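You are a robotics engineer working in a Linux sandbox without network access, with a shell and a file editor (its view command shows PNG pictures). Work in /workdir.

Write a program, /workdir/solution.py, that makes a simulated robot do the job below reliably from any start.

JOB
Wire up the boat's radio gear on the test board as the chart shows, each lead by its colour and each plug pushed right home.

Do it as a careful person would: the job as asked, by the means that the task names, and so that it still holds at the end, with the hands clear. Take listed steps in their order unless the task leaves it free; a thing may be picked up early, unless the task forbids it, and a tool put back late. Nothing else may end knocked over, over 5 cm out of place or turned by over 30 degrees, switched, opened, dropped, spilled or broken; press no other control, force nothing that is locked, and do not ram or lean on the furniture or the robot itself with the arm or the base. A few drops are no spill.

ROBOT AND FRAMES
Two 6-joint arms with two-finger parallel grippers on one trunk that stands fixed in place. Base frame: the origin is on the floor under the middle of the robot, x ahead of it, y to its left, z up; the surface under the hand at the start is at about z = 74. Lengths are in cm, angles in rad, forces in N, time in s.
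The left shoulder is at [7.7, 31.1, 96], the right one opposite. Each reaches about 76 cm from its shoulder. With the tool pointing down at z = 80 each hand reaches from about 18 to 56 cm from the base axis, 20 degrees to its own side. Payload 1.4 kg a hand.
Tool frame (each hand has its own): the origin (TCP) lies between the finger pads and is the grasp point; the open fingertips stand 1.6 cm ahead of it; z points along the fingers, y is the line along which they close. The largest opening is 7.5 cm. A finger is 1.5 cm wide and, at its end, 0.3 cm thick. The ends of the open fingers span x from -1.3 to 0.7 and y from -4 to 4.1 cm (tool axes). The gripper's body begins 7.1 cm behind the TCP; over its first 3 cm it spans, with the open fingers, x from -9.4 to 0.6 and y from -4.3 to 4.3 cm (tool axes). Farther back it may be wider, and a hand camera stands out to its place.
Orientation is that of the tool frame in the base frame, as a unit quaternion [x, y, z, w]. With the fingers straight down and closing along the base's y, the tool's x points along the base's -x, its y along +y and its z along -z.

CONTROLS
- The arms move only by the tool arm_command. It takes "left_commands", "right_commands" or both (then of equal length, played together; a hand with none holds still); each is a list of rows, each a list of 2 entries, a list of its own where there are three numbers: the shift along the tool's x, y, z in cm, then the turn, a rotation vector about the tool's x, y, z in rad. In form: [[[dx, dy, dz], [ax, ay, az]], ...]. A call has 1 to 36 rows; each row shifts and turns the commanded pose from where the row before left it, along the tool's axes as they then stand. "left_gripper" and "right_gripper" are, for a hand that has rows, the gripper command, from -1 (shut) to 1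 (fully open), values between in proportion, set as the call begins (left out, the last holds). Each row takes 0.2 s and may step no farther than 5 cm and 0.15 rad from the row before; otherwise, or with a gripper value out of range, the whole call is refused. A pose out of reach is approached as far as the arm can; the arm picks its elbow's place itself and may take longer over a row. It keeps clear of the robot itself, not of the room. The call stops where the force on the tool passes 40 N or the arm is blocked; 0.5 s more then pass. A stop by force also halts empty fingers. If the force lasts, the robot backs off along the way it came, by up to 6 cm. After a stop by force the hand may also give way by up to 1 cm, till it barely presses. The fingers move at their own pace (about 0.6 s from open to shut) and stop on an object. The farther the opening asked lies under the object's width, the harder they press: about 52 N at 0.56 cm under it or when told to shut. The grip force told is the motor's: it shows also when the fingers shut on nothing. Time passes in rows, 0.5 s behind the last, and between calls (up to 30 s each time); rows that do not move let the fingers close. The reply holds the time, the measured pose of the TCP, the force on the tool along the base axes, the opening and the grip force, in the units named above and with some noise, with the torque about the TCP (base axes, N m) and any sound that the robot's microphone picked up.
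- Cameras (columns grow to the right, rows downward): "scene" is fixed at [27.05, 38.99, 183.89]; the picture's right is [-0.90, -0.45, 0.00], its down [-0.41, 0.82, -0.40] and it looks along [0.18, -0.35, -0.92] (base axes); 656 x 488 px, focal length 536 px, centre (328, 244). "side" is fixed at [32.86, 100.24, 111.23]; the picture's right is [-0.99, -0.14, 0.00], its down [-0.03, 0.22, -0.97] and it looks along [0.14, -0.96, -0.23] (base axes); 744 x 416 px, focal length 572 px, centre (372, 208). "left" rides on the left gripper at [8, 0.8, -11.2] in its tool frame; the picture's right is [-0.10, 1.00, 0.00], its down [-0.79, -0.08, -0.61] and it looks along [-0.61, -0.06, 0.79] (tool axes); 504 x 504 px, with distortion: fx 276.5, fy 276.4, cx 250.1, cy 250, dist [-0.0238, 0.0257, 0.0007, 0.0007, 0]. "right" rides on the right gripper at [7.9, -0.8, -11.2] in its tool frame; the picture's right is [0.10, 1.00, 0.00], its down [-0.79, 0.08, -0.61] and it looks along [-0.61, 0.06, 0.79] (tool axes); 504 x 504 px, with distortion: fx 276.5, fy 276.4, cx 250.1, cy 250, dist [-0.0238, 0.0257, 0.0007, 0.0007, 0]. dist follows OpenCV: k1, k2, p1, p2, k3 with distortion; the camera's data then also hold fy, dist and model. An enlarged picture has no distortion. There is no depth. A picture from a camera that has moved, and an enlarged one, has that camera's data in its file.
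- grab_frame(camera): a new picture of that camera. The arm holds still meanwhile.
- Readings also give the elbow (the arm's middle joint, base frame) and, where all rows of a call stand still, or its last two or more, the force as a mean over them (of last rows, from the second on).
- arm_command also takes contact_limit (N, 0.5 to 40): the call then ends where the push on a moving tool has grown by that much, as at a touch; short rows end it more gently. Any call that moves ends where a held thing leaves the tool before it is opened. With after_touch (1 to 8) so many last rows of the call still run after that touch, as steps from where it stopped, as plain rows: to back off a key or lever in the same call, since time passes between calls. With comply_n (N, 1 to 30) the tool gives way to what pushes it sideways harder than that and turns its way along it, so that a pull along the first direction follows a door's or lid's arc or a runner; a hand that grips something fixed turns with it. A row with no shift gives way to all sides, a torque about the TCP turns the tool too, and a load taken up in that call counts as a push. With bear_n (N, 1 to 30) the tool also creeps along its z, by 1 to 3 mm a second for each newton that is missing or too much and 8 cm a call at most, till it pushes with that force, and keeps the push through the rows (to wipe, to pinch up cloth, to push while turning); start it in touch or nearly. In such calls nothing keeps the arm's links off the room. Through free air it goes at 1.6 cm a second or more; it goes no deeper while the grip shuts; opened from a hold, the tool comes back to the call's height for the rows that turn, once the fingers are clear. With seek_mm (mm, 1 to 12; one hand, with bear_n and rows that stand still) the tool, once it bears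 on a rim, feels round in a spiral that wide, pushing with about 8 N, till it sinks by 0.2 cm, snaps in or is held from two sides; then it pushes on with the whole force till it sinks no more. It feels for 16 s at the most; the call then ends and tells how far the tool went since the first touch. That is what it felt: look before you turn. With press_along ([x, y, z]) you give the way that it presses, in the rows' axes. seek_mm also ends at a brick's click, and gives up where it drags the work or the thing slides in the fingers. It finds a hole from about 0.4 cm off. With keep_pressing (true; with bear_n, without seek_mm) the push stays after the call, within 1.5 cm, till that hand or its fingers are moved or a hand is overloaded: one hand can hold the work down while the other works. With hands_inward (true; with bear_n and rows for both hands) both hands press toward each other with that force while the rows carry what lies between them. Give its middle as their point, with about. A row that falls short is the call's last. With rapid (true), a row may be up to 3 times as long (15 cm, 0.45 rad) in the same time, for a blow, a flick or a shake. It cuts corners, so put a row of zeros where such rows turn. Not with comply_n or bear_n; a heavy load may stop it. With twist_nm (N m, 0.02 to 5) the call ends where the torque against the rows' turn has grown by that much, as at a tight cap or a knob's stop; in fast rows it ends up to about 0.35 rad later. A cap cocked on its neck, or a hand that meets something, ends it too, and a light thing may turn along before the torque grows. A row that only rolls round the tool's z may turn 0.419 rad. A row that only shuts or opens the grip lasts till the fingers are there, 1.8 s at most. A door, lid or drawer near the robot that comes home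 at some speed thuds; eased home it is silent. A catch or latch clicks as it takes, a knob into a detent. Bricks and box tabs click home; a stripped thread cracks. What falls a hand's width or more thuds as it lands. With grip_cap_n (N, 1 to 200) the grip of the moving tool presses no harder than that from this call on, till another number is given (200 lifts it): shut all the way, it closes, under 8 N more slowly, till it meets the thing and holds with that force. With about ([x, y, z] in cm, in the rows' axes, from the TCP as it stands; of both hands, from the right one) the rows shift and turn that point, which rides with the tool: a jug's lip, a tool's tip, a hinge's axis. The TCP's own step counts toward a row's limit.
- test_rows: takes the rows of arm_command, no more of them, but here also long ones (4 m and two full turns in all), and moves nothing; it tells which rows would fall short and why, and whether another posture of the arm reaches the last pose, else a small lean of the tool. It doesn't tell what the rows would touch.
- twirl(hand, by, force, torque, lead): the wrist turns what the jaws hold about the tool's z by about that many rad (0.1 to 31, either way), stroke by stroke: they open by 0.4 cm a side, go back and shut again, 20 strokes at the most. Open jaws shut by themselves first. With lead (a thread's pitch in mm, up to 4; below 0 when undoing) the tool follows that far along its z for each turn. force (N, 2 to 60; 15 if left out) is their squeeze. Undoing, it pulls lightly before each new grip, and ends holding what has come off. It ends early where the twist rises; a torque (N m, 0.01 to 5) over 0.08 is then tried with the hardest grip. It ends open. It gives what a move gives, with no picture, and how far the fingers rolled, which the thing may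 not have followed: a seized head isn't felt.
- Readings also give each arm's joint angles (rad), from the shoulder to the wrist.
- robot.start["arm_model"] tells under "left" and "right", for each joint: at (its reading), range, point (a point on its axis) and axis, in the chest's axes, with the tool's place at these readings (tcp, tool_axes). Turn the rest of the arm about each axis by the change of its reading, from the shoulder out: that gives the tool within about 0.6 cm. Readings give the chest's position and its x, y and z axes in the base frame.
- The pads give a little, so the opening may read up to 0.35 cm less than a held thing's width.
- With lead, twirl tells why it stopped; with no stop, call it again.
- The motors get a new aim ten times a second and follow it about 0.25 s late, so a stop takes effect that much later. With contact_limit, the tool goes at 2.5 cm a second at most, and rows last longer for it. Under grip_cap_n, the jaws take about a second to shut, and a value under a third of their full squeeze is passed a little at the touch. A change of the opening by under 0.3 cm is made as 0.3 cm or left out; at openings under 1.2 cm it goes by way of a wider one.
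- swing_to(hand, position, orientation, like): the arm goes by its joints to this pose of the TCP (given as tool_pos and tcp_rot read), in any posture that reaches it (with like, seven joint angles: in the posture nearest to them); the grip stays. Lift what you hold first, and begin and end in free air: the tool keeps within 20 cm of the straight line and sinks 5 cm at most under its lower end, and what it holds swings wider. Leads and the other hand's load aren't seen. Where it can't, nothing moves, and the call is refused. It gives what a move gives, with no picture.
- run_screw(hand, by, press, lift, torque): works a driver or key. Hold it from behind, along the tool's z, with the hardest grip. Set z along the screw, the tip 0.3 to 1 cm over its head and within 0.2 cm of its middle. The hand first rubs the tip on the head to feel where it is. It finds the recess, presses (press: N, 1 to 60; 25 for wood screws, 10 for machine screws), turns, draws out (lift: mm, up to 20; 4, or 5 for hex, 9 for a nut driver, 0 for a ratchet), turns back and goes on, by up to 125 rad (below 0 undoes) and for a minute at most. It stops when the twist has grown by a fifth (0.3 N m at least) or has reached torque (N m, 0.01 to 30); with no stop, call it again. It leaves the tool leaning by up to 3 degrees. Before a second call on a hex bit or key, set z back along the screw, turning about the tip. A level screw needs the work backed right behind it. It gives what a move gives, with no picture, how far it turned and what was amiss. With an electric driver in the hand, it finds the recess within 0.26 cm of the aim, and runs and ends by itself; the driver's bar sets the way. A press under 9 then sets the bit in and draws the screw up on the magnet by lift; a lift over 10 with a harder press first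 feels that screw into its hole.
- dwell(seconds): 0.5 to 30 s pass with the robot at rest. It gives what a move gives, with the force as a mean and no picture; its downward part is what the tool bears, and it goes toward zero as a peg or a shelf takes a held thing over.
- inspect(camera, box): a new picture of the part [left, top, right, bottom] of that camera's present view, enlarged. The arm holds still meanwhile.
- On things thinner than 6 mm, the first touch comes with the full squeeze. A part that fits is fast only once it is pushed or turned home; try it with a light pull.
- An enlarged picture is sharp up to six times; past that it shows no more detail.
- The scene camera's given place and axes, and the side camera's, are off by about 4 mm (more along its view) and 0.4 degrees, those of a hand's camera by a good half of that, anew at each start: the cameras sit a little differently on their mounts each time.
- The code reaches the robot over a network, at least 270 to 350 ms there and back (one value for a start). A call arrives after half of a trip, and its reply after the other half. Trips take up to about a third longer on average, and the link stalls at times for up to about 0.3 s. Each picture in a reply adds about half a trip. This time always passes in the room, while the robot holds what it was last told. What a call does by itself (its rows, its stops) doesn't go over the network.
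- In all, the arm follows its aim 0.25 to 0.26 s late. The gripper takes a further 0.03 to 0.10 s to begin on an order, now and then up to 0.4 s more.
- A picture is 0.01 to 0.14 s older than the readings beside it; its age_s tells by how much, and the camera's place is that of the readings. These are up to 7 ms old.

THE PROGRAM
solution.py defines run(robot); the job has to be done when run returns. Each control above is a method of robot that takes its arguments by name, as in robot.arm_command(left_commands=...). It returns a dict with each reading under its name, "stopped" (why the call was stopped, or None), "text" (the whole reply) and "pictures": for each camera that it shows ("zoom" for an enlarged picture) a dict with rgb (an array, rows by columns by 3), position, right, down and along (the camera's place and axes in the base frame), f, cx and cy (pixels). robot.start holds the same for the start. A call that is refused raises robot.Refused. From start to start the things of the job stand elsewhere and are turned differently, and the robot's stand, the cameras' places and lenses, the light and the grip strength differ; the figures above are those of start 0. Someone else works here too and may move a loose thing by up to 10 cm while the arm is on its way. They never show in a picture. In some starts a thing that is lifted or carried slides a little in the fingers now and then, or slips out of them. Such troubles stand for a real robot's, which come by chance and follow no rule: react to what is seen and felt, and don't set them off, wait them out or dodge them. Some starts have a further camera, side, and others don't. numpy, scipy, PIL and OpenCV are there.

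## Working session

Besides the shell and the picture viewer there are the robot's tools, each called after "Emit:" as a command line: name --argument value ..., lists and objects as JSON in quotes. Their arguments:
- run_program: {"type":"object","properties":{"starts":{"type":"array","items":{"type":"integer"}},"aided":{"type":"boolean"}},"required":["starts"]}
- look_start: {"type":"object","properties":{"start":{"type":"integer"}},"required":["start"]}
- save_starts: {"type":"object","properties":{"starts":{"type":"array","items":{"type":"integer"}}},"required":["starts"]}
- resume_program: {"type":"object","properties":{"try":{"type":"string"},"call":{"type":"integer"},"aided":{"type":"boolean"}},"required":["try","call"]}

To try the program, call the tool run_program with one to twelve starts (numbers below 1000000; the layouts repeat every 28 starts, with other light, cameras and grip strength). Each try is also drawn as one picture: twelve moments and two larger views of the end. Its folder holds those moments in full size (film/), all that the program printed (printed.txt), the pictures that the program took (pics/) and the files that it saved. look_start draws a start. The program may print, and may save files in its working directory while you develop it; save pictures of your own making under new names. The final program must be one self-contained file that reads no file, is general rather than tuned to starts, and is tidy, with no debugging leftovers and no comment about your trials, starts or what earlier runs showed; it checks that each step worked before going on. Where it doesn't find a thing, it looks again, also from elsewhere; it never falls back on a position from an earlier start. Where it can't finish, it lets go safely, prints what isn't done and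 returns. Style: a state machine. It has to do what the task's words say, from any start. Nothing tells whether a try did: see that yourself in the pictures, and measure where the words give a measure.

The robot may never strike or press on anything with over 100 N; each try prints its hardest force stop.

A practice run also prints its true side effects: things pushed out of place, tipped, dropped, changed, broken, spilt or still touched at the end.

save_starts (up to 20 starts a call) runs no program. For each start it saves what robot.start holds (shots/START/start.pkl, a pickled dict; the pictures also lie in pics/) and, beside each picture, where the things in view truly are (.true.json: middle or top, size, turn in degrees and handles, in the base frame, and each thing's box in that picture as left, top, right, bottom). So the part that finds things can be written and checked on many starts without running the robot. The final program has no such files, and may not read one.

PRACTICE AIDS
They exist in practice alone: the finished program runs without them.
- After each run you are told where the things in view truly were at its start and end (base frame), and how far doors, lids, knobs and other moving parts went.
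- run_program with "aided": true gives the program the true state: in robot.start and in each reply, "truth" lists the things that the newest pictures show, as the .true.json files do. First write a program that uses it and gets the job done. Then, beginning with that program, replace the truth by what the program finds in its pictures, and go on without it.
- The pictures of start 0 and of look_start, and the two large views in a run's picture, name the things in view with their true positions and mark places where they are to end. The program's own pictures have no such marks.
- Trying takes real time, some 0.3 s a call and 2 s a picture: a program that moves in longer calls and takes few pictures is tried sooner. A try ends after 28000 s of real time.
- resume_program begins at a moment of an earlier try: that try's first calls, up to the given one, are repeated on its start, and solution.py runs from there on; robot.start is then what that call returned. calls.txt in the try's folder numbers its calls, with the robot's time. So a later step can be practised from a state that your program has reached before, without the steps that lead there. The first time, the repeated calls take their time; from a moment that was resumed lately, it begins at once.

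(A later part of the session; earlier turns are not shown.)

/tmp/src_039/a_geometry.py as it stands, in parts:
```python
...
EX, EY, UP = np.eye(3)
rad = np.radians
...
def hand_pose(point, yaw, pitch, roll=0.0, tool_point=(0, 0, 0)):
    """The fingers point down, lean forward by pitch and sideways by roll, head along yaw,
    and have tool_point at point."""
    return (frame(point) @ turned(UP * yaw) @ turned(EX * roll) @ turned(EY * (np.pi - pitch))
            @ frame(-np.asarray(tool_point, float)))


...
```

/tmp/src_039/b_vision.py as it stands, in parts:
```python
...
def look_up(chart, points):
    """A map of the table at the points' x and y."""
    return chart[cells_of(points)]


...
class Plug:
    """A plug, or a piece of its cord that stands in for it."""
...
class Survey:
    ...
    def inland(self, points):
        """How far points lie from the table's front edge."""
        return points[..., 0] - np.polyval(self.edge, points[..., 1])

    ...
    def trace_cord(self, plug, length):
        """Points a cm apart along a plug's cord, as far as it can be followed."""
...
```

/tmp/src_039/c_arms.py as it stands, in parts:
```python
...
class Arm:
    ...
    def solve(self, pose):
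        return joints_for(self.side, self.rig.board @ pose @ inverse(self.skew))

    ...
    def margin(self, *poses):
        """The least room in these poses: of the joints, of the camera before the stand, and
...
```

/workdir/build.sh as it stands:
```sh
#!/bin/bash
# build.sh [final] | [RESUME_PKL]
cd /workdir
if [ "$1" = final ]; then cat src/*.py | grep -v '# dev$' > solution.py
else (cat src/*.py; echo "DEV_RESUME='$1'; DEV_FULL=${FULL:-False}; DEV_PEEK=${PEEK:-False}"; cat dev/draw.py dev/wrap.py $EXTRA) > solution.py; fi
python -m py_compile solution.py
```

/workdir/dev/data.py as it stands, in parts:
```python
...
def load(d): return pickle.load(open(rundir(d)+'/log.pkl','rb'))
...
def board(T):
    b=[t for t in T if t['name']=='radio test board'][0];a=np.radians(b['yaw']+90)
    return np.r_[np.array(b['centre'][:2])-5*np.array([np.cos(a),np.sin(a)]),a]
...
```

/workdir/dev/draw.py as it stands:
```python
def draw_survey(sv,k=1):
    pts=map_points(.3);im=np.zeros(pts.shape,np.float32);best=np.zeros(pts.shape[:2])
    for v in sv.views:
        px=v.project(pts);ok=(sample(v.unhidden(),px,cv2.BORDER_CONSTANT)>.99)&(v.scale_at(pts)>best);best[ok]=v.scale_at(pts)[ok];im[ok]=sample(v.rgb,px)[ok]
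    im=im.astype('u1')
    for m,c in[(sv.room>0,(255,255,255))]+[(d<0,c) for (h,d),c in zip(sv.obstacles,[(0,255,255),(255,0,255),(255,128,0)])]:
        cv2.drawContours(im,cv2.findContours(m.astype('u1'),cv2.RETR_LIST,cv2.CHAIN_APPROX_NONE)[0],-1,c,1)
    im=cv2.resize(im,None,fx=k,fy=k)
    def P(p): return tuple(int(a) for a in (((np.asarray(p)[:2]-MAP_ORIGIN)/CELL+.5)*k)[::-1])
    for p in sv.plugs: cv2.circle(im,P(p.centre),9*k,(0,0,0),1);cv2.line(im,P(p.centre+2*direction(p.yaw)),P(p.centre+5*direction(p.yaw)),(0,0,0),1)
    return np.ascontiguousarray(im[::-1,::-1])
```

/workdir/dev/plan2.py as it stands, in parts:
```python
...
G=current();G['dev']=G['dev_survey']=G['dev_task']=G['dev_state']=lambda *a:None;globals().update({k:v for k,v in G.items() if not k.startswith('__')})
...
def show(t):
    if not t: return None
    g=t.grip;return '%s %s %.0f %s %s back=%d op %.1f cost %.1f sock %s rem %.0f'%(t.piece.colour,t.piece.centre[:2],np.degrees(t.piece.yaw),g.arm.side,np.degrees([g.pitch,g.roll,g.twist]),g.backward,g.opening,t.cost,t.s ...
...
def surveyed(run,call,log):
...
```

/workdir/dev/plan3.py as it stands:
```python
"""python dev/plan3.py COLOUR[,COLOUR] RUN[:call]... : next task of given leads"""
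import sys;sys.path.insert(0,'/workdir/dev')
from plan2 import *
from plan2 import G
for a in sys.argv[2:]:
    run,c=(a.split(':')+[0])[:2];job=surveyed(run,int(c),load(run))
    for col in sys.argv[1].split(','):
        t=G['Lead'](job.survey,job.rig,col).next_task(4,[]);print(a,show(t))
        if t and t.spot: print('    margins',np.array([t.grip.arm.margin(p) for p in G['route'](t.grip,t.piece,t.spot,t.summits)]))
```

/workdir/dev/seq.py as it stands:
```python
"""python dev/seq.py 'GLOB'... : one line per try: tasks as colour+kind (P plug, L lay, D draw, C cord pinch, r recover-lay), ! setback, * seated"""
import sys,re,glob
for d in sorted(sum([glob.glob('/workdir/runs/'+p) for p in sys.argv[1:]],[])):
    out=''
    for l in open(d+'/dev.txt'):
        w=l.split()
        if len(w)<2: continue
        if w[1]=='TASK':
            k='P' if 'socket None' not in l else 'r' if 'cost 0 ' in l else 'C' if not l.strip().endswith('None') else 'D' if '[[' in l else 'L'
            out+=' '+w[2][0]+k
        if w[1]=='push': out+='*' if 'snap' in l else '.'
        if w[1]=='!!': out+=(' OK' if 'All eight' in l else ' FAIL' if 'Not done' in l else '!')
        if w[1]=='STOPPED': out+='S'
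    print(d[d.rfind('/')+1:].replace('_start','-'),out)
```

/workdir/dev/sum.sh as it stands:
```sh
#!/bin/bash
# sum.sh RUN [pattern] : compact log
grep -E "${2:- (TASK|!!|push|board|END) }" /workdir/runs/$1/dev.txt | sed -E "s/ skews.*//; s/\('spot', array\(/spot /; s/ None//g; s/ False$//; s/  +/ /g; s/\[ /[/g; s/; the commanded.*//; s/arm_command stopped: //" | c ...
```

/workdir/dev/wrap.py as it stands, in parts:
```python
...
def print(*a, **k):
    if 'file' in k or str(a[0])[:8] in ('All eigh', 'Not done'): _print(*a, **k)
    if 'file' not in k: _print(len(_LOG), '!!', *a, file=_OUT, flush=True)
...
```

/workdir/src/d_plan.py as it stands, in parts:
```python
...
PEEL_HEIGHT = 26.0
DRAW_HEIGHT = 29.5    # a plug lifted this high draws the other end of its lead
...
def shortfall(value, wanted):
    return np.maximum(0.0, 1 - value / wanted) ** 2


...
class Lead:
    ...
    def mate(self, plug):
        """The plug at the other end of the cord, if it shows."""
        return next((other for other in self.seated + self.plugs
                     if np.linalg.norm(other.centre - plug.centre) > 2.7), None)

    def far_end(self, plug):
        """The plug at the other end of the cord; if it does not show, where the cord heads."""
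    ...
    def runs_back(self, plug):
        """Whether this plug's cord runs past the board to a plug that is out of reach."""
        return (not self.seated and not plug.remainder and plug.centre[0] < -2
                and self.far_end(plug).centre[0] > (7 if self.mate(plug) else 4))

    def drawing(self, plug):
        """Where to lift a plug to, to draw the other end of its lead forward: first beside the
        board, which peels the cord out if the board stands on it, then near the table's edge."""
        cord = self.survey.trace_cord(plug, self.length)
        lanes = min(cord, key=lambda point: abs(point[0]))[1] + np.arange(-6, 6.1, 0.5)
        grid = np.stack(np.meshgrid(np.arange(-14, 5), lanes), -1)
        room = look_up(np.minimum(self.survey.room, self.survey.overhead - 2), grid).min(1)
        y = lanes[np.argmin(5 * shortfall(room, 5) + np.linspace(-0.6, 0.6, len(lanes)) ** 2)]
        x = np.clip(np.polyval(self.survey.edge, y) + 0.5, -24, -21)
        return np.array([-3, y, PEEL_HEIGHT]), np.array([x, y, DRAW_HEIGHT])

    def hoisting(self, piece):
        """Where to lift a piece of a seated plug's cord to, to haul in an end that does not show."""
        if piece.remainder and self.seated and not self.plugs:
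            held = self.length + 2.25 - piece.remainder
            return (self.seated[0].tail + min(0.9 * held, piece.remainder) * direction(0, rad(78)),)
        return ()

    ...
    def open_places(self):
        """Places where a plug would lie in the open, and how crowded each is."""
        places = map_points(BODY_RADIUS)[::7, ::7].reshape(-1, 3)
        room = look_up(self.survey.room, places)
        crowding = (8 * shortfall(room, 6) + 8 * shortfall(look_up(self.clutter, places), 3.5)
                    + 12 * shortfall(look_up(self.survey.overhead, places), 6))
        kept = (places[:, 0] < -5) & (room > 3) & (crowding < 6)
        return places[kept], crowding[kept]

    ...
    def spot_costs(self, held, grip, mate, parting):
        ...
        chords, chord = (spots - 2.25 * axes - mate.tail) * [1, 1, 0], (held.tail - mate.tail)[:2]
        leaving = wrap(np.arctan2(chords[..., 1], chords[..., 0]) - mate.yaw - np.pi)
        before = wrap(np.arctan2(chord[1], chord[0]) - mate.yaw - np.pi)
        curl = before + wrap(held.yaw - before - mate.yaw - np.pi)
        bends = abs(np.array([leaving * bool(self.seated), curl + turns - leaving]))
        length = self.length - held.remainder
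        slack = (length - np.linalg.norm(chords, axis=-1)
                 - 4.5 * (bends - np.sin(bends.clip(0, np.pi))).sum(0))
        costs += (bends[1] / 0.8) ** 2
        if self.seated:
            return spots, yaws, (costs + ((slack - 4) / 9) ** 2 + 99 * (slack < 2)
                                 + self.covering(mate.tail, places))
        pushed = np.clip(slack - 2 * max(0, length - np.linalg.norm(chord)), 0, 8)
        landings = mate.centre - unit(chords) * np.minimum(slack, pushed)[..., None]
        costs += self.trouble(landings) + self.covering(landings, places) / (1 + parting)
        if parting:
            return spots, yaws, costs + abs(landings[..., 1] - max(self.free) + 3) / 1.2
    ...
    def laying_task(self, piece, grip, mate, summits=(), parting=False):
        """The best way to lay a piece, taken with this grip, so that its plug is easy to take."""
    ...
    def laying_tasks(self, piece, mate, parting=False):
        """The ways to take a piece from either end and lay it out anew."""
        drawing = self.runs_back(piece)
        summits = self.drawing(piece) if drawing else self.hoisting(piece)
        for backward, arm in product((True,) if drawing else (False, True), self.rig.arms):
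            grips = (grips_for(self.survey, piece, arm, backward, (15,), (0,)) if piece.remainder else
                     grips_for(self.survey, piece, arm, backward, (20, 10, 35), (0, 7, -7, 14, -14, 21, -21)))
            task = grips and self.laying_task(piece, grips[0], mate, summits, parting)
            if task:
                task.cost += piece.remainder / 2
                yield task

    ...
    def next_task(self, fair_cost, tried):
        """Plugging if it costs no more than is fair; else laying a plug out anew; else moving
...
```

View /workdir/v/t.png

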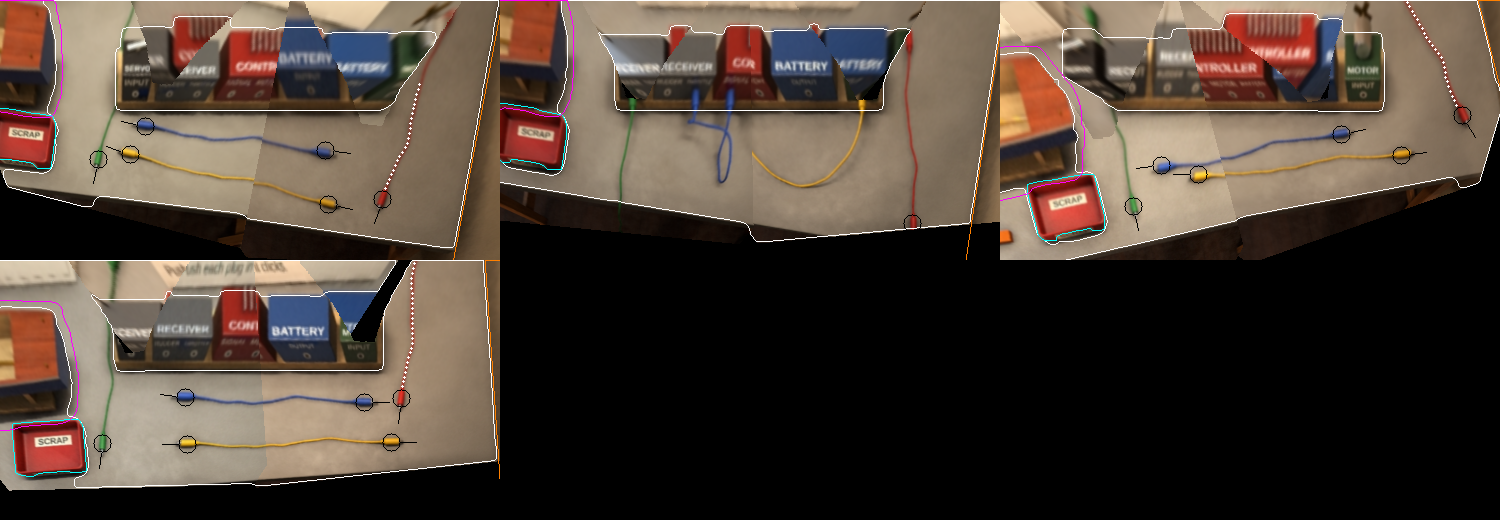

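```bash
cd /workdir; python - <<'E'
s=open('src/d_plan.py').read()
s=s.replace("""        return (not self.seated and not plug.remainder and plug.centre[0] < -2
                and self.far_end(plug).centre[0] > (7 if self.mate(plug) else 4))""","""        return (not self.seated and not plug.remainder and self.far_end(plug).centre[0]
                > max(7 if self.mate(plug) else 4, plug.centre[0] + 12))""")
s=s.replace("kept = (places[:, 0] < -5) & (room > 3) & (crowding < 6)","kept = (places[:, 0] < -5) & (places[:, 1] < 35) & (room > 3) & (crowding < 6)")
s=s.replace("costs += (bends[1] / 0.8) ** 2","costs += (bends[1] / (0.5 if parting else 0.8)) ** 2")
open('src/d_plan.py','w').write(s)
E
./build.sh; cat > /tmp/q1.py <<'E'
import sys;sys.path.insert(0,'/workdir/dev')
from plan2 import *
from plan2 import G
run,c,col=sys.argv[1],int(sys.argv[2]),sys.argv[3]
job=surveyed(run,c,load(run))
L=G['Lead'](job.survey,job.rig,col)
print(job.rig.board[:2,3],job.rig.wall,[(p.colour,p.centre,np.degrees(p.yaw)) for p in job.survey.plugs])
for p in L.plugs:
    S=L.drawing(p);print(L.runs_back(p),S)
    for arm in job.rig.arms:
        gs=G['grips_for'](job.survey,p,arm,True,(20,10,35),(0,7,-7,14,-14,21,-21));print(arm.side,len(gs),gs[:1] and gs[0].cost,G['in_the_way'](job.survey,p,3.2))
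        if gs:
            for q in G['route'](gs[0],p,Plug(col,np.array([-14,0,.6]),rad(120 if col=='red' else -120)),S): print(q[:3,3],arm.solve(q),round(arm.margin(q),2))
print(show(L.next_task(4,[])))
E
python /tmp/q1.py 038_start0 0 red
```

```text
[51.95 -1.96] -47.56243246172489 [('blue', array([-3.4, 20.8,  0.6]), np.float64(78.0)), ('blue', array([ -8.2, -15.2,   0.6]), np.float64(-96.00000000000001)), ('yellow', array([-19. , -15.8,   0.6]), np.float64(-102.0)), ('yellow', array([-9. , 23.8,  0.6]), np.float64(72.0)), ('green', array([-10. ,  30.2,   0.6]), np.float64(168.0)), ('red', array([-18. , -26.6,   0.6]), np.float64(162.0))]
True (array([ -3.  , -35.92,  26.  ]), array([-24.  , -35.92,  29.5 ]))
left 0 [] 0.0
right 168 0.0 0.0
[-18.45 -35.78  11.24] [-0.32  0.33  1.95  0.55  1.5  -0.13] 0.2
[ -3.47 -35.92  27.14] [-0.23  0.47  1.23  0.8   1.3  -0.28] 0.37
[-24.47 -35.92  30.64] [-0.53 -0.12  1.72  1.08  1.19 -0.58] 0.01
[-24.45 -31.37  30.6 ] [-0.36 -0.26  1.85  1.01  1.34 -0.3 ] 0.53
[-24.3  -26.82  30.29] [-0.14 -0.34  1.92  0.98  1.52 -0.01] 0.56
[-23.91 -22.27  29.44] [ 0.1  -0.36  1.96  0.98  1.73  0.31] 0.55
[-23.16 -17.73  27.78] [ 0.33 -0.29  1.96  1.01  1.89  0.64] 0.53
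[-21.93 -13.18  25.05] [ 0.5  -0.14  1.94  1.03  1.99  0.95] 0.51
[-20.11  -8.65  20.98] [0.62 0.06 1.89 1.01 2.01 1.22] 0.53
[-17.59  -4.12  15.3 ] [0.68 0.32 1.8  0.95 1.97 1.44] 0.59
[-14.24   0.41   7.74] [0.7  0.63 1.63 0.86 1.88 1.61] 0.45
red [ -0.98 -32.72] -12 right [15.  0.  0.] back=0 op 3.2 cost 9.4 sock None rem 18 spot [-13.31 -16.09] 72 summit []
```

```bash
cd /workdir; python - <<'E'
s=open('src/d_plan.py').read()
a=s.index("    def drawing(self, plug):");b=s.index("    def hoisting(self, piece):")
s=s[:a]+'''    def drawing(self, plug, arm):
        """Where to lift a plug to, to draw the other end of its lead forward: first beside the
        board, which peels the cord out if the board stands on it, then near the table's edge."""
        passing = min(self.survey.trace_cord(plug, self.length), key=lambda point: abs(point[0]))[1]
        room = np.minimum(self.survey.room, self.survey.overhead - 2)
        options = []
        for y, x in product(np.sign(passing) * np.arange(27, 38, 0.5), range(-24, -18)):
            summits = np.array([-3, y, PEEL_HEIGHT]), np.array([x, y, DRAW_HEIGHT])
            margin = arm.margin(*[hand_pose(point + UP, 0, rad(pitch))
                                  for point, pitch in zip(summits, (42, 36))])
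            lane = look_up(room, np.c_[np.arange(-14, 5), np.full(19, y)]).min()
            overhang = max(0, 0.5 - self.survey.inland(summits[1])) * (x < -21)
            options.append((5 * shortfall(lane, 5) + ((y - passing) / 12) ** 2 + x / 5 + overhang
                            + 30 * shortfall(margin, 0.15), summits))
        return min(options, key=lambda option: option[0])[1]

'''+s[b:]
s=s.replace("""        summits = self.drawing(piece) if drawing else self.hoisting(piece)
        for backward, arm in product((True,) if drawing else (False, True), self.rig.arms):
""","""        for backward, arm in product((True,) if drawing else (False, True), self.rig.arms):
""").replace("""            task = grips and self.laying_task(piece, grips[0], mate, summits, parting)
""","""            summits = self.drawing(piece, arm) if drawing and grips else self.hoisting(piece)
            task = grips and self.laying_task(piece, grips[0], mate, summits, parting)
""")
open('src/d_plan.py','w').write(s)
E
sed -i 's/S=L.drawing(p);print(L.runs_back(p),S)/print(L.runs_back(p))/; s/        if gs:$/        if gs:\n            S=L.drawing(p,arm)/' /tmp/q1.py
./build.sh; (python dev/draws.py 0 2 4 14 16 20 21 > /tmp/d1.txt 2>&1 &  python dev/draws.py 22 23 24 25 26 19 > /tmp/d2.txt 2>&1; wait); cat /tmp/d1.txt /tmp/d2.txt; python dev/plan3.py green 038_start17:59 038_start19:59 038_start24:58 038_start26:60 038_start44:55 038_start81:55 038_start49:69 2>&1 | grep -v margins;  python dev/plan3.py red 039_start77:384 | grep -v margins
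```

```text
 0 (52,-2) | yrF (-6,-37,-96) c6.8 | glB (-19,-4,-144) c5.3 top(-21,33) land(-5,30) m0.11 | rrB (-19,-4,108) c4.4 top(-24,-34) land(-6,-38) m0.15 13s
 2 (50,-15) | yrF (-6,-43,-96) c2.8 | grB (-17,-4,-96) c5.4 top(-22,30) land(-5,31) m0.14 | rrB (-7,-2,96) c4.1 top(-24,-38) land(-7,-39) m0.24 3s
 4 (49,-10) | yrF (-14,-40,-84) c4.2 | glB (-20,-2,-132) c5.3 top(-23,33) land(-7,32) m0.09 | rrB (-6,-2,96) c4.5 top(-21,-32) land(-4,-39) m0.11 14s
14 (52,-13) | yrF (-6,-43,-84) c0.5 | glB (-16,-5,-132) c6.8 top(-24,31) land(-7,30) m0.10 | rrB (-17,3,132) c4.6 top(-21,-29) land(-3,-30) m0.23 14s
16 (49,-1) | yrF (-10,-40,-84) c4.5 | glB (-9,-6,-108) c4.8 top(-22,31) land(-5,30) m0.10 | rrB (-16,1,132) c5.3 top(-21,-29) land(-2,-33) m0.15 3s
20 (51,-14) | yrF (-14,-39,-96) c4.8 | glB (-16,1,-180) c6.7 top(-21,28) land(-2,34) m0.10 | rrB (-16,-8,84) c4.8 top(-24,-36) land(-5,-43) m0.30 14s
21 (46,-7) | yrF (-10,-40,-84) c3.7 | glB (-12,-6,-120) c4.6 top(-24,32) land(-7,30) m0.18 | rrB (-12,-2,120) c4.5 top(-21,-31) land(-2,-37) m0.08 13s
22 (52,-10) | yrF (-6,-41,-72) c1.1 | glB (-13,-1,-120) c5.6 top(-24,33) land(-7,35) m0.05 | rrB (-14,2,120) c4.6 top(-21,-30) land(-3,-33) m0.17 13s
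23 (48,-15) | yrF (-12,-39,-96) c4.7 | glB (-9,3,156) c8.4 top(-21,30) land(-3,38) m0.06 | rrB (-9,-1,96) c4.7 top(-21,-33) land(-3,-37) m0.18 14s
24 (48,-3) | yrF (-14,-37,-96) c7.0 | glB (-13,-1,-132) c6.0 top(-21,36) land(-4,35) m0.04 | rrB (-13,-1,108) c5.0 top(-21,-34) land(-3,-36) m0.12 3s
25 (50,1) | yrF (-9,-39,-84) c5.5 | glB (-20,-1,-132) c4.6 top(-24,30) land(-6,33) m0.24 | rrB (-20,-9,120) c5.0 top(-23,-36) land(-3,-42) m0.24 3s
26 (47,-12) | yrF (-9,-39,-84) c4.6 | glB (-12,2,-156) c7.0 top(-23,34) land(-5,38) m0.09 | rrB (-19,1,120) c5.1 top(-21,-31) land(-3,-33) m0.17 4s
19 (50,-4) | yrF (-9,-40,-84) c2.9 | glB (-9,-2,-144) c7.0 top(-21,30) land(-3,34) m0.05 | rrB (-13,-2,108) c4.7 top(-21,-32) land(-2,-37) m0.11 4s
038_start17:59 green [-14.4  29.4] 174 left [20.  7.  0.] back=1 op 3.2 cost 5.0 sock None rem 0 spot [-18.6  -2.2] -120 summit [[-3.0, 30.0, 26.0], [-22.0, 30.0, 30.0]]
038_start19:59 green [-6.6 31.6] -180 left [20.  7.  0.] back=1 op 2.4 cost 6.5 sock None rem 0 spot [-8.8 -2.2] -156 summit [[-3.0, 30.0, 26.0], [-21.0, 30.0, 30.0]]
038_start24:58 green [-6.8 35.2] 168 left [20.  7.  0.] back=1 op 3.2 cost 6.4 sock None rem 0 spot [-7.4  0.6] -132 summit [[-3.0, 32.0, 26.0], [-21.0, 32.0, 30.0]]
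038_start26:60 green [-4.  34.6] 174 left [35. 14. 12.] back=1 op 2.4 cost 8.2 sock None rem 0 spot [-8.8 -0.8] -180 summit [[-3.0, 32.0, 26.0], [-21.0, 32.0, 30.0]]
038_start44:55 green [-10.4  26. ] -174 left [20.  0.  0.] back=1 op 3.2 cost 4.9 sock None rem 0 spot [-8.8 -5. ] -108 summit [[-3.0, 31.0, 26.0], [-22.0, 31.0, 30.0]]
038_start81:55 green [-6.4 24.2] -180 left [20.  0.  0.] back=1 op 3.2 cost 5.0 sock None rem 0 spot [-11.6  -0.8] -120 summit [[-3.0, 30.0, 26.0], [-24.0, 30.0, 30.0]]
038_start49:69 green [-19.2  31.4] -174 left [ 10.   0. -12.] back=1 op 3.2 cost 5.8 sock None rem 0 spot [-8.8 -6.4] -132 summit [[-3.0, 31.0, 26.0], [-23.0, 31.0, 30.0]]
039_start77:384 red [ -6.  -29.4] -168 right [20.  0.  0.] back=1 op 3.2 cost 5.2 sock None rem 0 spot [-15.8   3.4] 132 summit [[-3.0, -30.0, 26.0], [-21.0, -30.0, 30.0]]
```

```bash
cd /workdir; grep -h STOPPED runs/03[3-9]*/dev.txt runs/04*/dev.txt | sed -E 's/^[0-9]+ //; s/row [0-9]+/row N/; s/[0-9]+ N/N N/' | sort | uniq -c | sort -rn | head; grep -h '!!' runs/03[389]*/dev.txt | sed -E 's/^[0-9]+ //; s/row [0-9]+/row N/; s/[0-9.]+ (N|cm)/X/; s/(green|red|blue|yellow) //' | sort | uniq -c | sort -rn | head -24; for f in $(grep -l -E 'STOPPED.*(left the|slip|lost)' runs/0*/dev.txt); do echo $f; grep -B3 -A2 -E 'STOPPED.*(left the|slip|lost)' $f | cut -c1-150; done | head -60
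```

```text
     12 STOPPED arm_command stopped in row N (left hand): the force on the tool passed its limit at N N (the readings are from after the stop); the commanded pose is now the measured one
     11 STOPPED arm_command stopped in row N (right hand): the force on the tool passed its limit at N N (the readings are from after the stop); the commanded pose is now the measured one
      8 STOPPED arm_command stopped in row N (left hand): the arm was blocked (hand on something outside); the commanded pose is now the measured one
      5 STOPPED arm_command stopped in row N (right hand): the arm was blocked; the commanded pose is now the measured one
      5 STOPPED arm_command stopped in row N (right hand): the arm was blocked (hand on something outside); the commanded pose is now the measured one
      4 STOPPED arm_command stopped in row N (left hand): the arm was blocked; the commanded pose is now the measured one
      2 STOPPED arm_command stopped in row N (left hand): the held thing left the tool; the commanded pose is now the measured one
      1 STOPPED swing_to stopped (right hand): the arm was blocked (forearm on something outside); the commanded pose is now the measured one
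     26 !! take: the fingers have not got it alone (opening X)
     18 !! All eight plugs are home.
     12 !! take: the plug does not show between the fingers
      7 !! take: the cord is not where it was
      7 !! Not done: (2 not home)
      6 !! take: the plug sits badly in the fingers
      6 !! lay_down: arm_command stopped: stopped in row N (right hand): the force on the tool passed its limit at X (the readings are from after the stop); the commanded pose is now the measuone
      4 !! lay_down: the lead is caught
      3 !! take: arm_command stopped: stopped in row N (right hand): the arm was blocked; the commanded pose is now the measuone
      3 !! sight_board: the plug sits badly in the fingers
      3 !! push_home: the board gives way
      3 !! lay_down: arm_command stopped: stopped in row N (left hand): the force on the tool passed its limit at X (the readings are from after the stop); the commanded pose is now the measuone
      3 !! Not done: (1 not home)
      2 !! take: the hand does not get to the plug
      2 !! take: arm_command stopped: stopped in row N (right hand): the force on the tool passed its limit at X (the readings are from after the stop); the commanded pose is now the measuone
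      2 !! take: arm_command stopped: stopped in row N (left hand): the force on the tool passed its limit at X (the readings are from after the stop); the commanded pose is now the measuone
      2 !! recover: arm_command stopped: stopped in row N (right hand): the arm was blocked; the commanded pose is now the measuone
      2 !! push_home: the plug does not go home
      2 !! line_up: the pin does not come to rest before its socket
      1 !! take: the hand cannot turn to the plug
      1 !! take: swing_to stopped: stopped (right hand): the arm was blocked (forearm on something outside); the commanded pose is now the measuone
      1 !! sight_board: the board is not where it was
      1 !! recover: arm_command stopped: stopped in row N (left hand): the held thing left the tool; the commanded pose is now the measuone
      1 !! lay_down: arm_command stopped: stopped in row N (left hand): the held thing left the tool; the commanded pose is now the measuone
runs/038_start18/dev.txt
129 shut [ 0.15 -0.22  0.6 ] 0.84
130 !! take: the fingers have not got it alone (opening 0.84 cm)
130 == recover real 262 t 264.00
131 STOPPED arm_command stopped in row 7 (left hand): the held thing left the tool; the commanded pose is now the measured one
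131 !! recover: arm_command stopped: stopped in row 7 (left hand): the held thing left the tool; the commanded pose is now the measured one
131 == recover real 265 t 266.10
runs/038_start81/dev.txt
177 tow 5.42 [-8. 29. 15.] [1.1, -3.5, -12.2]
178 tow 6.08 [-7. 29. 20.] [1.7, -2.5, -11.3]
179 tow 6.88 [-6. 29. 21.] [0.0, -2.6, -9.8]
180 STOPPED arm_command stopped in row 3 (left hand): the held thing left the tool; the commanded pose is now the measured one
180 !! lay_down: arm_command stopped: stopped in row 3 (left hand): the held thing left the tool; the commanded pose is now the measured one
180 == recover real 394 t 352.50
```

```bash
cd /workdir; ./build.sh
```

```text
(no output)
```

Emit:
run_program --starts '[103,106,108,100,110,105,104,107]'

```text
start 103: the program ran to its end; ended at 1099 s after 529 calls; force stops 1, the hardest at 40 N; side effects: none; picture: runs/042_start103/film.png
truly, at the start (base frame, cm): green lead middle [61.1, 26.9, 74.2]; green plug middle [42.8, 27.4, 74.6], turned 89.0 degrees; green plug middle [79.4, 26.5, 74.6], turned -91.0 degrees; blue lead middle [42.9, -1.3, 74.2]; blue plug middle [43.2, 17.0, 74.6], turned -1.0 degrees; blue plug middle [42.7, -19.6, 74.6], turned 179.0 degrees; yellow lead middle [33.8, -8.7, 74.2]; yellow plug middle [34.9, 11.8, 74.6], turned -3.0 degrees; yellow plug middle [32.7, -29.3, 74.6], turned 177.0 degrees; red lead middle [61.3, -36.2, 74.2]; red plug middle [43.3, -35.4, 74.6], turned 87.0 degrees; red plug middle [79.4, -37.0, 74.6], turned -93.0 degrees; radio test board middle [54.4, -4.1, 80.2], turned -90.0 degrees; scrap tray middle [38.5, 36.0, 75.4], turned -90.0 degrees
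truly, at the end (base frame, cm): green lead middle [38.9, 15.3, 76.1]; green plug middle [48.4, 12.9, 77.7], turned 91.0 degrees; green plug middle [48.5, 19.2, 77.7], turned 89.0 degrees; blue lead middle [38.6, 5.6, 76.0]; blue plug middle [48.4, 8.0, 77.7], turned -91.0 degrees; blue plug middle [48.4, 1.7, 77.7], turned -90.0 degrees; yellow lead middle [38.7, -14.6, 75.8]; yellow plug middle [48.1, -3.3, 77.7], turned -91.0 degrees; yellow plug middle [48.0, -26.8, 77.7], turned -90.0 degrees; red lead middle [38.7, -12.2, 75.8]; red plug middle [48.1, -8.3, 77.6], turned -83.0 degrees; red plug middle [48.0, -17.1, 77.7], turned -89.0 degrees; scrap tray middle [38.5, 36.0, 75.4], turned -90.0 degrees; motor clamp middle [36.8, 52.0, 74.5], turned -95.0 degrees; thumb nut middle [42.3, 52.0, 74.8], turned 0.0 degrees; launch hull middle [52.0, 50.0, 79.0], turned -90.0 degrees
All eight plugs are home.

start 106: the program ran to its end; ended at 814 s after 410 calls; force stops 0; side effects: none; picture: runs/042_start106/film.png
truly, at the start (base frame, cm): green lead middle [58.2, 15.9, 74.2]; green plug middle [40.0, 14.3, 74.6], turned 95.0 degrees; green plug middle [76.5, 17.5, 74.6], turned -85.0 degrees; blue lead middle [43.3, -10.0, 74.2]; blue plug middle [43.3, 8.3, 74.6], turned 0.0 degrees; blue plug middle [43.4, -28.3, 74.6], turned -180.0 degrees; yellow lead middle [34.0, -12.5, 74.2]; yellow plug middle [35.0, 8.1, 74.6], turned -3.0 degrees; yellow plug middle [33.1, -33.0, 74.6], turned 177.0 degrees; red lead middle [60.2, -37.9, 74.2]; red plug middle [42.1, -38.6, 74.6], turned 92.0 degrees; motor clamp middle [36.8, 47.0, 74.5], turned -95.0 degrees; scrap tray middle [38.5, 31.0, 75.4], turned -90.0 degrees; thumb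 nut middle [42.3, 47.0, 74.8], turned 0.0 degrees; launch hull middle [52.0, 45.0, 79.0], turned -90.0 degrees; new motor middle [39.4, 59.2, 75.1], turned -86.0 degrees
truly, at the end (base frame, cm): green lead middle [48.1, 19.2, 75.2]; green plug middle [53.5, 13.1, 77.7], turned -99.0 degrees; blue lead middle [43.5, 3.4, 76.0]; blue plug middle [50.8, -4.1, 77.7], turned -99.0 degrees; blue plug middle [51.7, 2.1, 77.7], turned -99.0 degrees; yellow lead middle [38.8, -18.7, 75.7]; yellow plug middle [49.7, -9.0, 77.7], turned -98.0 degrees; yellow plug middle [46.0, -32.2, 77.7], turned -99.0 degrees; red lead middle [39.3, -15.5, 76.0]; red plug middle [49.0, -13.9, 77.7], turned -100.0 degrees; red plug middle [47.6, -22.6, 77.7], turned -99.0 degrees; scrap tray middle [38.5, 31.0, 75.4], turned -90.0 degrees; motor clamp middle [36.8, 47.0, 74.5], turned -95.0 degrees; thumb nut middle [42.3, 47.0, 74.8], turned 0.0 degrees; launch hull middle [52.0, 45.0, 79.0], turned -90.0 degrees
Not done: green (1 not home)

start 108: the program ran to its end; ended at 1036 s after 514 calls; force stops 0; side effects: none; picture: runs/042_start108/film.png
truly, at the start (base frame, cm): green lead middle [56.6, 29.0, 74.2]; green plug middle [38.5, 31.7, 74.6], turned 81.0 degrees; green plug middle [74.7, 26.2, 74.6], turned -99.0 degrees; blue lead middle [41.6, 3.8, 74.2]; blue plug middle [42.0, 22.1, 74.6], turned -1.0 degrees; blue plug middle [41.3, -14.5, 74.6], turned 179.0 degrees; yellow lead middle [37.2, 1.3, 74.2]; yellow plug middle [36.5, 21.8, 74.6], turned 2.0 degrees; yellow plug middle [38.0, -19.3, 74.6], turned -178.0 degrees; red lead middle [56.7, -29.4, 74.3]; red plug middle [38.6, -28.2, 74.6], turned 87.0 degrees; radio test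 board middle [52.1, -2.9, 80.2], turned -87.0 degrees; scrap tray middle [38.5, 41.0, 75.4], turned -90.0 degrees
truly, at the end (base frame, cm): green lead middle [35.2, 17.2, 75.9]; green plug middle [45.2, 13.8, 77.7], turned -87.0 degrees; green plug middle [44.9, 20.0, 77.7], turned -87.0 degrees; blue lead middle [36.9, 2.8, 75.9]; blue plug middle [45.7, 2.6, 77.7], turned -87.0 degrees; blue plug middle [45.5, 8.8, 77.7], turned -87.0 degrees; yellow lead middle [37.0, -14.1, 75.8]; yellow plug middle [45.8, -2.4, 77.7], turned -87.0 degrees; yellow plug middle [46.9, -25.9, 77.7], turned -87.0 degrees; red lead middle [36.9, -11.1, 75.9]; red plug middle [46.0, -7.4, 77.7], turned -85.0 degrees; red plug middle [46.5, -16.2, 77.7], turned -87.0 degrees; scrap tray middle [38.5, 41.0, 75.4], turned -90.0 degrees; motor clamp middle [36.8, 57.0, 74.5], turned -95.0 degrees; thumb nut middle [42.3, 57.0, 74.8], turned 0.0 degrees; launch hull middle [52.0, 55.0, 79.0], turned -90.0 degrees
All eight plugs are home.

start 100: the program ran to its end; ended at 811 s after 389 calls; force stops 0; side effects: none; picture: runs/042_start100/film.png
truly, at the start (base frame, cm): green lead middle [59.1, 26.1, 74.2]; green plug middle [40.8, 25.7, 74.6], turned 91.0 degrees; green plug middle [77.3, 26.3, 74.6], turned -89.0 degrees; blue lead middle [41.8, 0.1, 74.2]; blue plug middle [42.7, 18.4, 74.6], turned -3.0 degrees; blue plug middle [41.0, -18.1, 74.6], turned 177.0 degrees; yellow lead middle [36.2, -3.3, 74.2]; yellow plug middle [38.8, 17.1, 74.6], turned -7.0 degrees; yellow plug middle [33.8, -23.7, 74.6], turned 173.0 degrees; red lead middle [55.2, -28.1, 74.2]; red plug middle [37.4, -30.7, 74.6], turned 97.0 degrees; radio test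 board middle [53.5, -1.6, 80.4], turned -96.0 degrees; scrap tray middle [38.5, 41.0, 75.4], turned -90.0 degrees
truly, at the end (base frame, cm): green lead middle [42.7, 17.5, 76.3]; green plug middle [50.7, 16.3, 77.7], turned -101.0 degrees; green plug middle [51.9, 22.4, 77.7], turned -95.0 degrees; blue lead middle [39.6, 10.6, 76.0]; blue plug middle [49.8, 11.4, 77.7], turned -101.0 degrees; blue plug middle [48.6, 5.3, 77.7], turned -101.0 degrees; yellow lead middle [36.0, -9.2, 75.9]; yellow plug middle [47.4, 0.5, 77.7], turned -101.0 degrees; yellow plug middle [43.0, -22.6, 77.7], turned -99.0 degrees; red lead middle [36.1, -8.9, 77.0]; red plug middle [46.5, -4.5, 77.7], turned 79.0 degrees; red plug middle [44.8, -13.2, 77.7], turned 82.0 degrees; scrap tray middle [38.5, 41.0, 75.4], turned -90.0 degrees; motor clamp middle [36.8, 57.0, 74.5], turned -95.0 degrees; thumb nut middle [42.3, 57.0, 74.8], turned 0.0 degrees; launch hull middle [52.0, 55.0, 79.0], turned -90.0 degrees
All eight plugs are home.

start 110: the program ran to its end; ended at 1055 s after 530 calls; force stops 2, the hardest at 40 N; side effects: none; picture: runs/042_start110/film.png
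truly, at the start (base frame, cm): green lead middle [60.6, 20.9, 74.2]; green plug middle [42.5, 23.1, 74.6], turned 83.0 degrees; green plug middle [78.8, 18.6, 74.6], turned -97.0 degrees; blue lead middle [41.1, -14.1, 74.2]; blue plug middle [41.9, 4.2, 74.6], turned -2.0 degrees; blue plug middle [40.4, -32.4, 74.6], turned 178.0 degrees; yellow lead middle [30.7, -8.5, 74.2]; yellow plug middle [33.6, 11.9, 74.6], turned -8.0 degrees; yellow plug middle [28.0, -28.9, 74.6], turned 172.0 degrees; red lead middle [47.4, -44.9, 74.2]; red plug middle [29.5, -42.6, 74.6], turned 82.0 degrees; red plug middle [65.3, -47.4, 74.6], turned -98.0 degrees; radio test board middle [51.0, -11.6, 80.2], turned -91.0 degrees; scrap tray middle [33.5, 31.0, 75.4], turned -90.0 degrees
truly, at the end (base frame, cm): green lead middle [36.3, 11.1, 76.4]; green plug middle [45.2, 5.5, 77.7], turned -91.0 degrees; green plug middle [45.3, 11.7, 77.7], turned -91.0 degrees; blue lead middle [35.4, -3.8, 76.7]; blue plug middle [45.0, -5.7, 77.7], turned -91.0 degrees; blue plug middle [45.1, 0.5, 77.7], turned -91.0 degrees; yellow lead middle [35.1, -21.9, 75.7]; yellow plug middle [44.6, -10.7, 77.7], turned -91.0 degrees; yellow plug middle [44.1, -34.2, 77.7], turned -92.0 degrees; red lead middle [35.0, -20.1, 76.2]; red plug middle [44.5, -15.7, 77.7], turned 88.0 degrees; red plug middle [44.3, -24.5, 77.7], turned 88.0 degrees; scrap tray middle [33.5, 31.1, 75.4], turned -90.0 degrees; motor clamp middle [31.8, 47.0, 74.5], turned -95.0 degrees; thumb nut middle [37.3, 47.0, 74.8], turned 0.0 degrees; launch hull middle [47.0, 45.0, 79.0], turned -90.0 degrees
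All eight plugs are home.

start 105: the program ran to its end; ended at 755 s after 378 calls; force stops 1, the hardest at 40 N; side effects: none; picture: runs/042_start105/film.png
truly, at the start (base frame, cm): green lead middle [48.0, 25.9, 74.2]; green plug middle [29.7, 26.3, 74.6], turned 89.0 degrees; green plug middle [66.3, 25.4, 74.6], turned -91.0 degrees; blue lead middle [37.8, -3.1, 74.2]; blue plug middle [36.6, 15.1, 74.6], turned 4.0 degrees; blue plug middle [39.0, -21.4, 74.6], turned -176.0 degrees; yellow lead middle [29.2, -7.5, 74.2]; yellow plug middle [29.9, 13.1, 74.6], turned -2.0 degrees; yellow plug middle [28.5, -28.0, 74.6], turned 178.0 degrees; red lead middle [53.9, -33.7, 74.2]; red plug middle [35.9, -35.5, 74.6], turned 96.0 degrees; red plug middle [71.8, -31.7, 74.6], turned -84.0 degrees; radio test board middle [50.2, -7.7, 80.3], turned -97.0 degrees; scrap tray middle [33.5, 36.0, 75.4], turned -90.0 degrees; launch hull middle [47.0, 50.0, 79.0], turned -90.0 degrees
truly, at the end (base frame, cm): green lead middle [36.7, 15.1, 76.1]; green plug middle [45.9, 10.1, 77.7], turned 77.0 degrees; green plug middle [46.9, 16.2, 77.7], turned -100.0 degrees; blue lead middle [36.9, 6.6, 76.1]; blue plug middle [44.0, -0.9, 77.7], turned -100.0 degrees; blue plug middle [45.1, 5.2, 77.7], turned -99.0 degrees; yellow lead middle [31.9, -15.5, 75.7]; yellow plug middle [43.0, -5.8, 77.7], turned -100.0 degrees; yellow plug middle [39.0, -29.0, 77.7], turned -99.0 degrees; red lead middle [31.9, -14.5, 76.9]; red plug middle [42.1, -10.8, 77.7], turned 80.0 degrees; red plug middle [40.7, -19.5, 77.7], turned 81.0 degrees; scrap tray middle [33.5, 36.0, 75.4], turned -90.0 degrees; motor clamp middle [31.8, 52.0, 74.5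], turned -95.0 degrees; thumb nut middle [37.3, 52.0, 74.8], turned 0.0 degrees; launch hull middle [47.0, 50.0, 79.0], turned -90.0 degrees
All eight plugs are home.

start 104: the program ran to its end; ended at 1437 s after 710 calls; force stops 1, the hardest at 48 N; side effects: none; picture: runs/042_start104/film.png
truly, at the start (base frame, cm): green lead middle [54.0, 14.3, 74.2]; green plug middle [35.8, 12.7, 74.6], turned 95.0 degrees; green plug middle [72.2, 15.9, 74.6], turned -85.0 degrees; blue lead middle [43.4, -8.6, 74.2]; blue plug middle [43.4, 9.7, 74.6], turned 0.0 degrees; blue plug middle [43.4, -26.9, 74.6], turned 180.0 degrees; yellow lead middle [38.6, -16.1, 74.2]; yellow plug middle [34.5, 4.1, 74.6], turned 12.0 degrees; yellow plug middle [42.8, -36.2, 74.6], turned -168.0 degrees; red lead middle [61.2, -47.8, 74.2]; red plug middle [43.4, -51.0, 74.6], turned 100.0 degrees; red plug middle [79.0, -44.9, 74.6], turned -80.0 degrees; motor clamp middle [36.8, 42.0, 74.5], turned -95.0 degrees; thumb nut middle [42.3, 42.0, 74.8], turned 0.0 degrees; scrap tray middle [38.5, 26.0, 75.4], turned -90.0 degrees; new motor middle [39.4, 54.2, 75.1], turned -86.0 degrees
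truly, at the end (base frame, cm): green lead middle [37.2, 2.1, 76.0]; green plug middle [46.7, 1.8, 77.7], turned 99.0 degrees; green plug middle [45.9, 8.0, 77.7], turned -82.0 degrees; blue lead middle [38.0, -6.6, 75.9]; blue plug middle [47.4, -3.1, 77.7], turned -83.0 degrees; blue plug middle [48.2, -9.3, 77.7], turned -82.0 degrees; yellow lead middle [41.1, -26.9, 75.8]; yellow plug middle [48.7, -14.3, 77.7], turned -82.0 degrees; yellow plug middle [51.8, -37.6, 77.7], turned -83.0 degrees; red lead middle [40.7, -24.5, 76.1]; red plug middle [49.3, -19.3, 77.8], turned -87.0 degrees; red plug middle [50.5, -28.0, 77.7], turned 96.0 degrees; motor clamp middle [36.8, 42.0, 74.5], turned -95.0 degrees; scrap tray middle [38.5, 26.0, 75.4], turned -90.0 degrees; thumb nut middle [42.3, 42.0, 74.8], turned 0.0 degrees; launch hull middle [52.0, 40.0, 79.0], turned -90.0 degrees
All eight plugs are home.

start 107: the program ran to its end; ended at 1070 s after 551 calls; force stops 0; side effects: none; picture: runs/042_start107/film.png
truly, at the start (base frame, cm): green lead middle [54.6, 15.6, 74.2]; green plug middle [36.3, 16.3, 74.6], turned 88.0 degrees; green plug middle [72.9, 14.9, 74.6], turned -92.0 degrees; blue lead middle [42.2, -17.3, 74.2]; blue plug middle [43.0, 1.0, 74.6], turned -2.0 degrees; blue plug middle [41.4, -35.6, 74.6], turned 178.0 degrees; yellow lead middle [36.4, -20.2, 74.2]; yellow plug middle [38.0, 0.4, 74.6], turned -4.0 degrees; yellow plug middle [34.9, -40.7, 74.6], turned 176.0 degrees; red lead middle [52.9, -44.6, 74.2]; red plug middle [34.9, -46.5, 74.6], turned 96.0 degrees; red plug middle [70.9, -42.9, 74.6], turned -84.0 degrees; scrap tray middle [38.5, 26.0, 75.4], turned -90.0 degrees; radio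 test board middle [52.9, -14.7, 80.2], turned -86.0 degrees
truly, at the end (base frame, cm): green lead middle [36.6, 0.4, 75.6]; green plug middle [39.0, -13.6, 74.9], turned 165.0 degrees; green plug middle [45.4, 8.1, 77.7], turned -86.0 degrees; blue lead middle [37.7, -3.7, 75.6]; blue plug middle [46.4, -9.2, 77.7], turned -87.0 degrees; blue plug middle [46.1, -3.1, 77.7], turned -86.0 degrees; yellow lead middle [38.0, -26.1, 75.7]; yellow plug middle [46.6, -14.3, 77.7], turned -86.0 degrees; yellow plug middle [48.0, -37.7, 77.7], turned -87.0 degrees; red lead middle [37.6, -24.0, 75.9]; red plug middle [46.7, -19.3, 77.8], turned -86.0 degrees; red plug middle [47.4, -28.0, 77.7], turned -86.0 degrees; motor clamp middle [36.8, 42.0, 74.5], turned -95.0 degrees; scrap tray middle [38.5, 26.0, 75.4], turned -90.0 degrees; thumb nut middle [42.3, 42.0, 74.8], turned 0.0 degrees; launch hull middle [52.0, 40.0, 79.0], turned -90.0 degrees
Not done: green (1 not home)
```

```bash
cd /workdir; python dev/seq.py '042*'; for r in 106 107; do echo $r; dev/sum.sh 042_start$r ' (TASK|!!|END|STOPPED) ' | cut -c1-170 | grep -v -E 'TASK (yellow|red|blue)'; done; grep -n -E ' (plugs|TASK) ' runs/042_start10[67]/dev.txt | grep plugs | sed -E 's/runs.042_start//; s/dev.txt:[0-9]+://; s/[byr]\([^)]*\) //g' | cut -c1-90 | awk '{k=$3$4; if(k!=p) print NR, $0; p=k}'
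```

```text
042-100  yL bP* gD gP* gP* bP* yP* yP* rD rP* rP* OK
042-103  yL bP.! br bP.! br bP* gD gP* gP* bPS.* yP* yP! yr yP* rD rP.* rPS* OK
042-104  yL bP* bP! br bP.S.S.S.S.S.S.S.S.S.S.S.S.! br bL bP* gD gP.* gP.! gr! gr! gr!! gC gL gP* yP* yP* rD rP* rPS! rP* OK
042-105  yL bPS.* gD gP* gP* bP* yP* yP* rD rP* rP* OK
042-106  yL bP* gD gP.* bL bP* yP* yP* rD rP* rP*!!!! FAIL
042-107  yL bP* gD gL gP* gP! gr gP! gr gL gP! gr bL bP* yP* yP* rD rP* rP.* gC FAIL
042-108  yL bP* bP* gD gP* gP.* yP* yC yC yP* rD rP* rPS.S.S.S.S.! rr rP* OK
042-110  yL bPS.S* gD gL gP* gC gC gC! gC! bL bP* yP* yP* rD rP* rP* gL gPS* OK
106
64 TASK green [-15. 22.2] -168.00 left [20. 0. 0.] True 3.20 cost 5.55 socket spot [-18.6, 0.6]), -120) [[-3.0, 30.0, 26.0], [-24.0, 30.0, 30.0]]
97 TASK green [-16.4 1.4] -120.00 left [35. 0. 0.] False 3.20 cost 3.31 socket 23.20 ()
374 !! look_over: swing_to was refused: it found no way there; nothing moved
375 !! look_over: swing_to was refused: it found no way there; nothing moved
396 !! look_over: swing_to was refused: it found no way there; nothing moved
397 !! look_over: swing_to was refused: it found no way there; nothing moved
406 !! Not done: green (1 not home)
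406 END real 801
107
62 TASK green [-9.4 32. ] 174.00 left [20. 0. 0.] True 3.20 cost 9.10 socket spot [-14.4, 7.6]), 132) [[-3.0, 30.0, 26.0], [-21.0, 30.0, 30.0]]
93 TASK green [-14.8 6.8] 138.00 right [20. 0. 0.] True 2.40 cost 7.46 socket spot [-7.4, -5. ]), -84) ()
123 TASK green [-8.4 29.2] 78.00 left [35. 0. -12.] False 3.20 cost 1.29 socket 23.20 ()
157 TASK green [-8.2 -3.2] -102.00 left [35. 7. 0.] False 3.20 cost 1.55 socket 17.00 ()
170 !! take: the plug sits badly in the fingers
171 TASK green [-9.51 -2.24] -88.00 left [35. 7. 0.] False 3.20 cost 0 socket spot [-7.4, -5. ]), -84) ()
183 TASK green [-7. -4.6] -102.00 left [42. 7. 0.] False 3.20 cost 3.99 socket 17.00 ()
198 !! take: the plug does not show between the fingers
199 TASK green [-8.24 -3.06] -89.00 left [42. 7. 0.] False 3.20 cost 0 socket spot [-6., -5.]), -72) ()
211 TASK green [-6.6 -4.8] -72.00 right [20. 0. 0.] False 3.20 cost 7.78 socket spot [-6. , -3.6]), -72) ()
232 TASK green [-5.6 -2.2] -96.00 left [35. 7. 0.] False 3.20 cost 1.87 socket 17.00 ()
243 !! take: the plug does not show between the fingers
244 TASK green [-7.59 -1.55] -76.00 left [35. 7. 0.] False 3.20 cost 0 socket spot [-6. , -2.2]), -72) ()
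490 TASK green [-10.33 3.2 ] -74.00 right [15. 0. 0.] True 2.40 cost 16.59 socket spot [-9.41, 9.17]), -84) () 7.25
551 !! Not done: green (1 not home)
551 END real 1084
1 106/5 plugs g(-15.6,21.8,-162|1.22) seated []
2 106/29 plugs g(-15.0,22.2,-168|1.27) seated []
3 106/64 plugs g(-15.0,22.2,-168|1.26) seated [5.8]
4 106/97 plugs g(-16.4,1.4,-120|1.30) g(-0.2,33.8,48|1.29) seated [5.8]
5 106/138 plugs seated [5.8, 23.2]
20 107/5 plugs g(-9.6,32.0,174|1.28) seated []
21 107/26 plugs g(-9.4,32.0,174|1.22) seated []
22 107/62 plugs g(-9.4,32.0,174|1.24) seated [5.8]
23 107/93 plugs g(-14.8,6.8,138|1.30) g(-7.6,33.0,108|1.22) seated [5.8]
24 107/123 plugs g(-8.4,29.2,78|1.25) g(-6.8,-4.4,-96|1.27) seated [5.8]
25 107/157 plugs g(-8.2,-3.2,-102|1.28) seated [5.8, 23.2]
26 107/183 plugs g(-7.0,-4.6,-102|1.26) seated [5.8, 23.2]
27 107/211 plugs g(-6.6,-4.8,-72|1.17) seated [5.8, 23.2]
28 107/232 plugs g(-5.6,-2.2,-96|1.26) seated [5.8, 23.2]
29 107/256 plugs g(-6.0,-2.8,-84|1.22) seated [5.8, 23.2]
30 107/278 plugs g(-6.4,-2.8,-72|1.19) seated [5.8, 23.2]
31 107/318 plugs g(-6.4,-2.6,-72|1.18) seated [5.8, 23.2, 12.0]
32 107/350 plugs g(-6.8,-3.2,-48|1.22) seated [5.8, 23.2, 12.0, 0.8]
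33 107/385 plugs g(-7.0,-3.0,-48|1.23) seated [5.8, 23.2, 12.0, 0.8, -22.65]
34 107/419 plugs g(-7.0,-3.0,-48|1.22) seated [5.8, 23.2, 12.0, 0.8, -22.65]
35 107/452 plugs g(-6.8,-3.2,-48|1.23) seated [5.8, 23.2, 12.0, 0.8, -22.65, -13.05]
36 107/490 plugs g(-7.8,-3.2,-66|1.22) seated [5.8, 23.2, 12.0, 0.8, -22.65, -13.05, -4.2]
37 107/512 plugs g(-8.6,2.4,-114|1.30) seated [5.8, 23.2, 12.0, 0.8, -22.65, -13.05, -4.2]
38 107/517 plugs g(-8.8,2.2,-114|1.27) seated [5.8, 23.2, 12.0, 0.8, -22.65, -13.05, -4.2]
39 107/522 plugs g(-8.4,3.0,66|1.21) seated [5.8, 23.2, 12.0, 0.8, -22.65, -13.05, -4.2]
40 107/527 plugs g(-8.6,2.2,-114|1.25) seated [5.8, 23.2, 12.0, 0.8, -22.65, -13.05, -4.2]
41 107/532 plugs g(-8.6,2.4,-114|1.30) seated [5.8, 23.2, 12.0, 0.8, -22.65, -13.05, -4.2]
42 107/537 plugs g(-8.8,2.2,-114|1.29) seated [5.8, 23.2, 12.0, 0.8, -22.65, -13.05, -4.2]
43 107/542 plugs g(-8.4,3.0,66|1.21) seated [5.8, 23.2, 12.0, 0.8, -22.65, -13.05, -4.2]
44 107/547 plugs g(-8.6,2.2,-114|1.25) seated [5.8, 23.2, 12.0, 0.8, -22.65, -13.05, -4.2]
```

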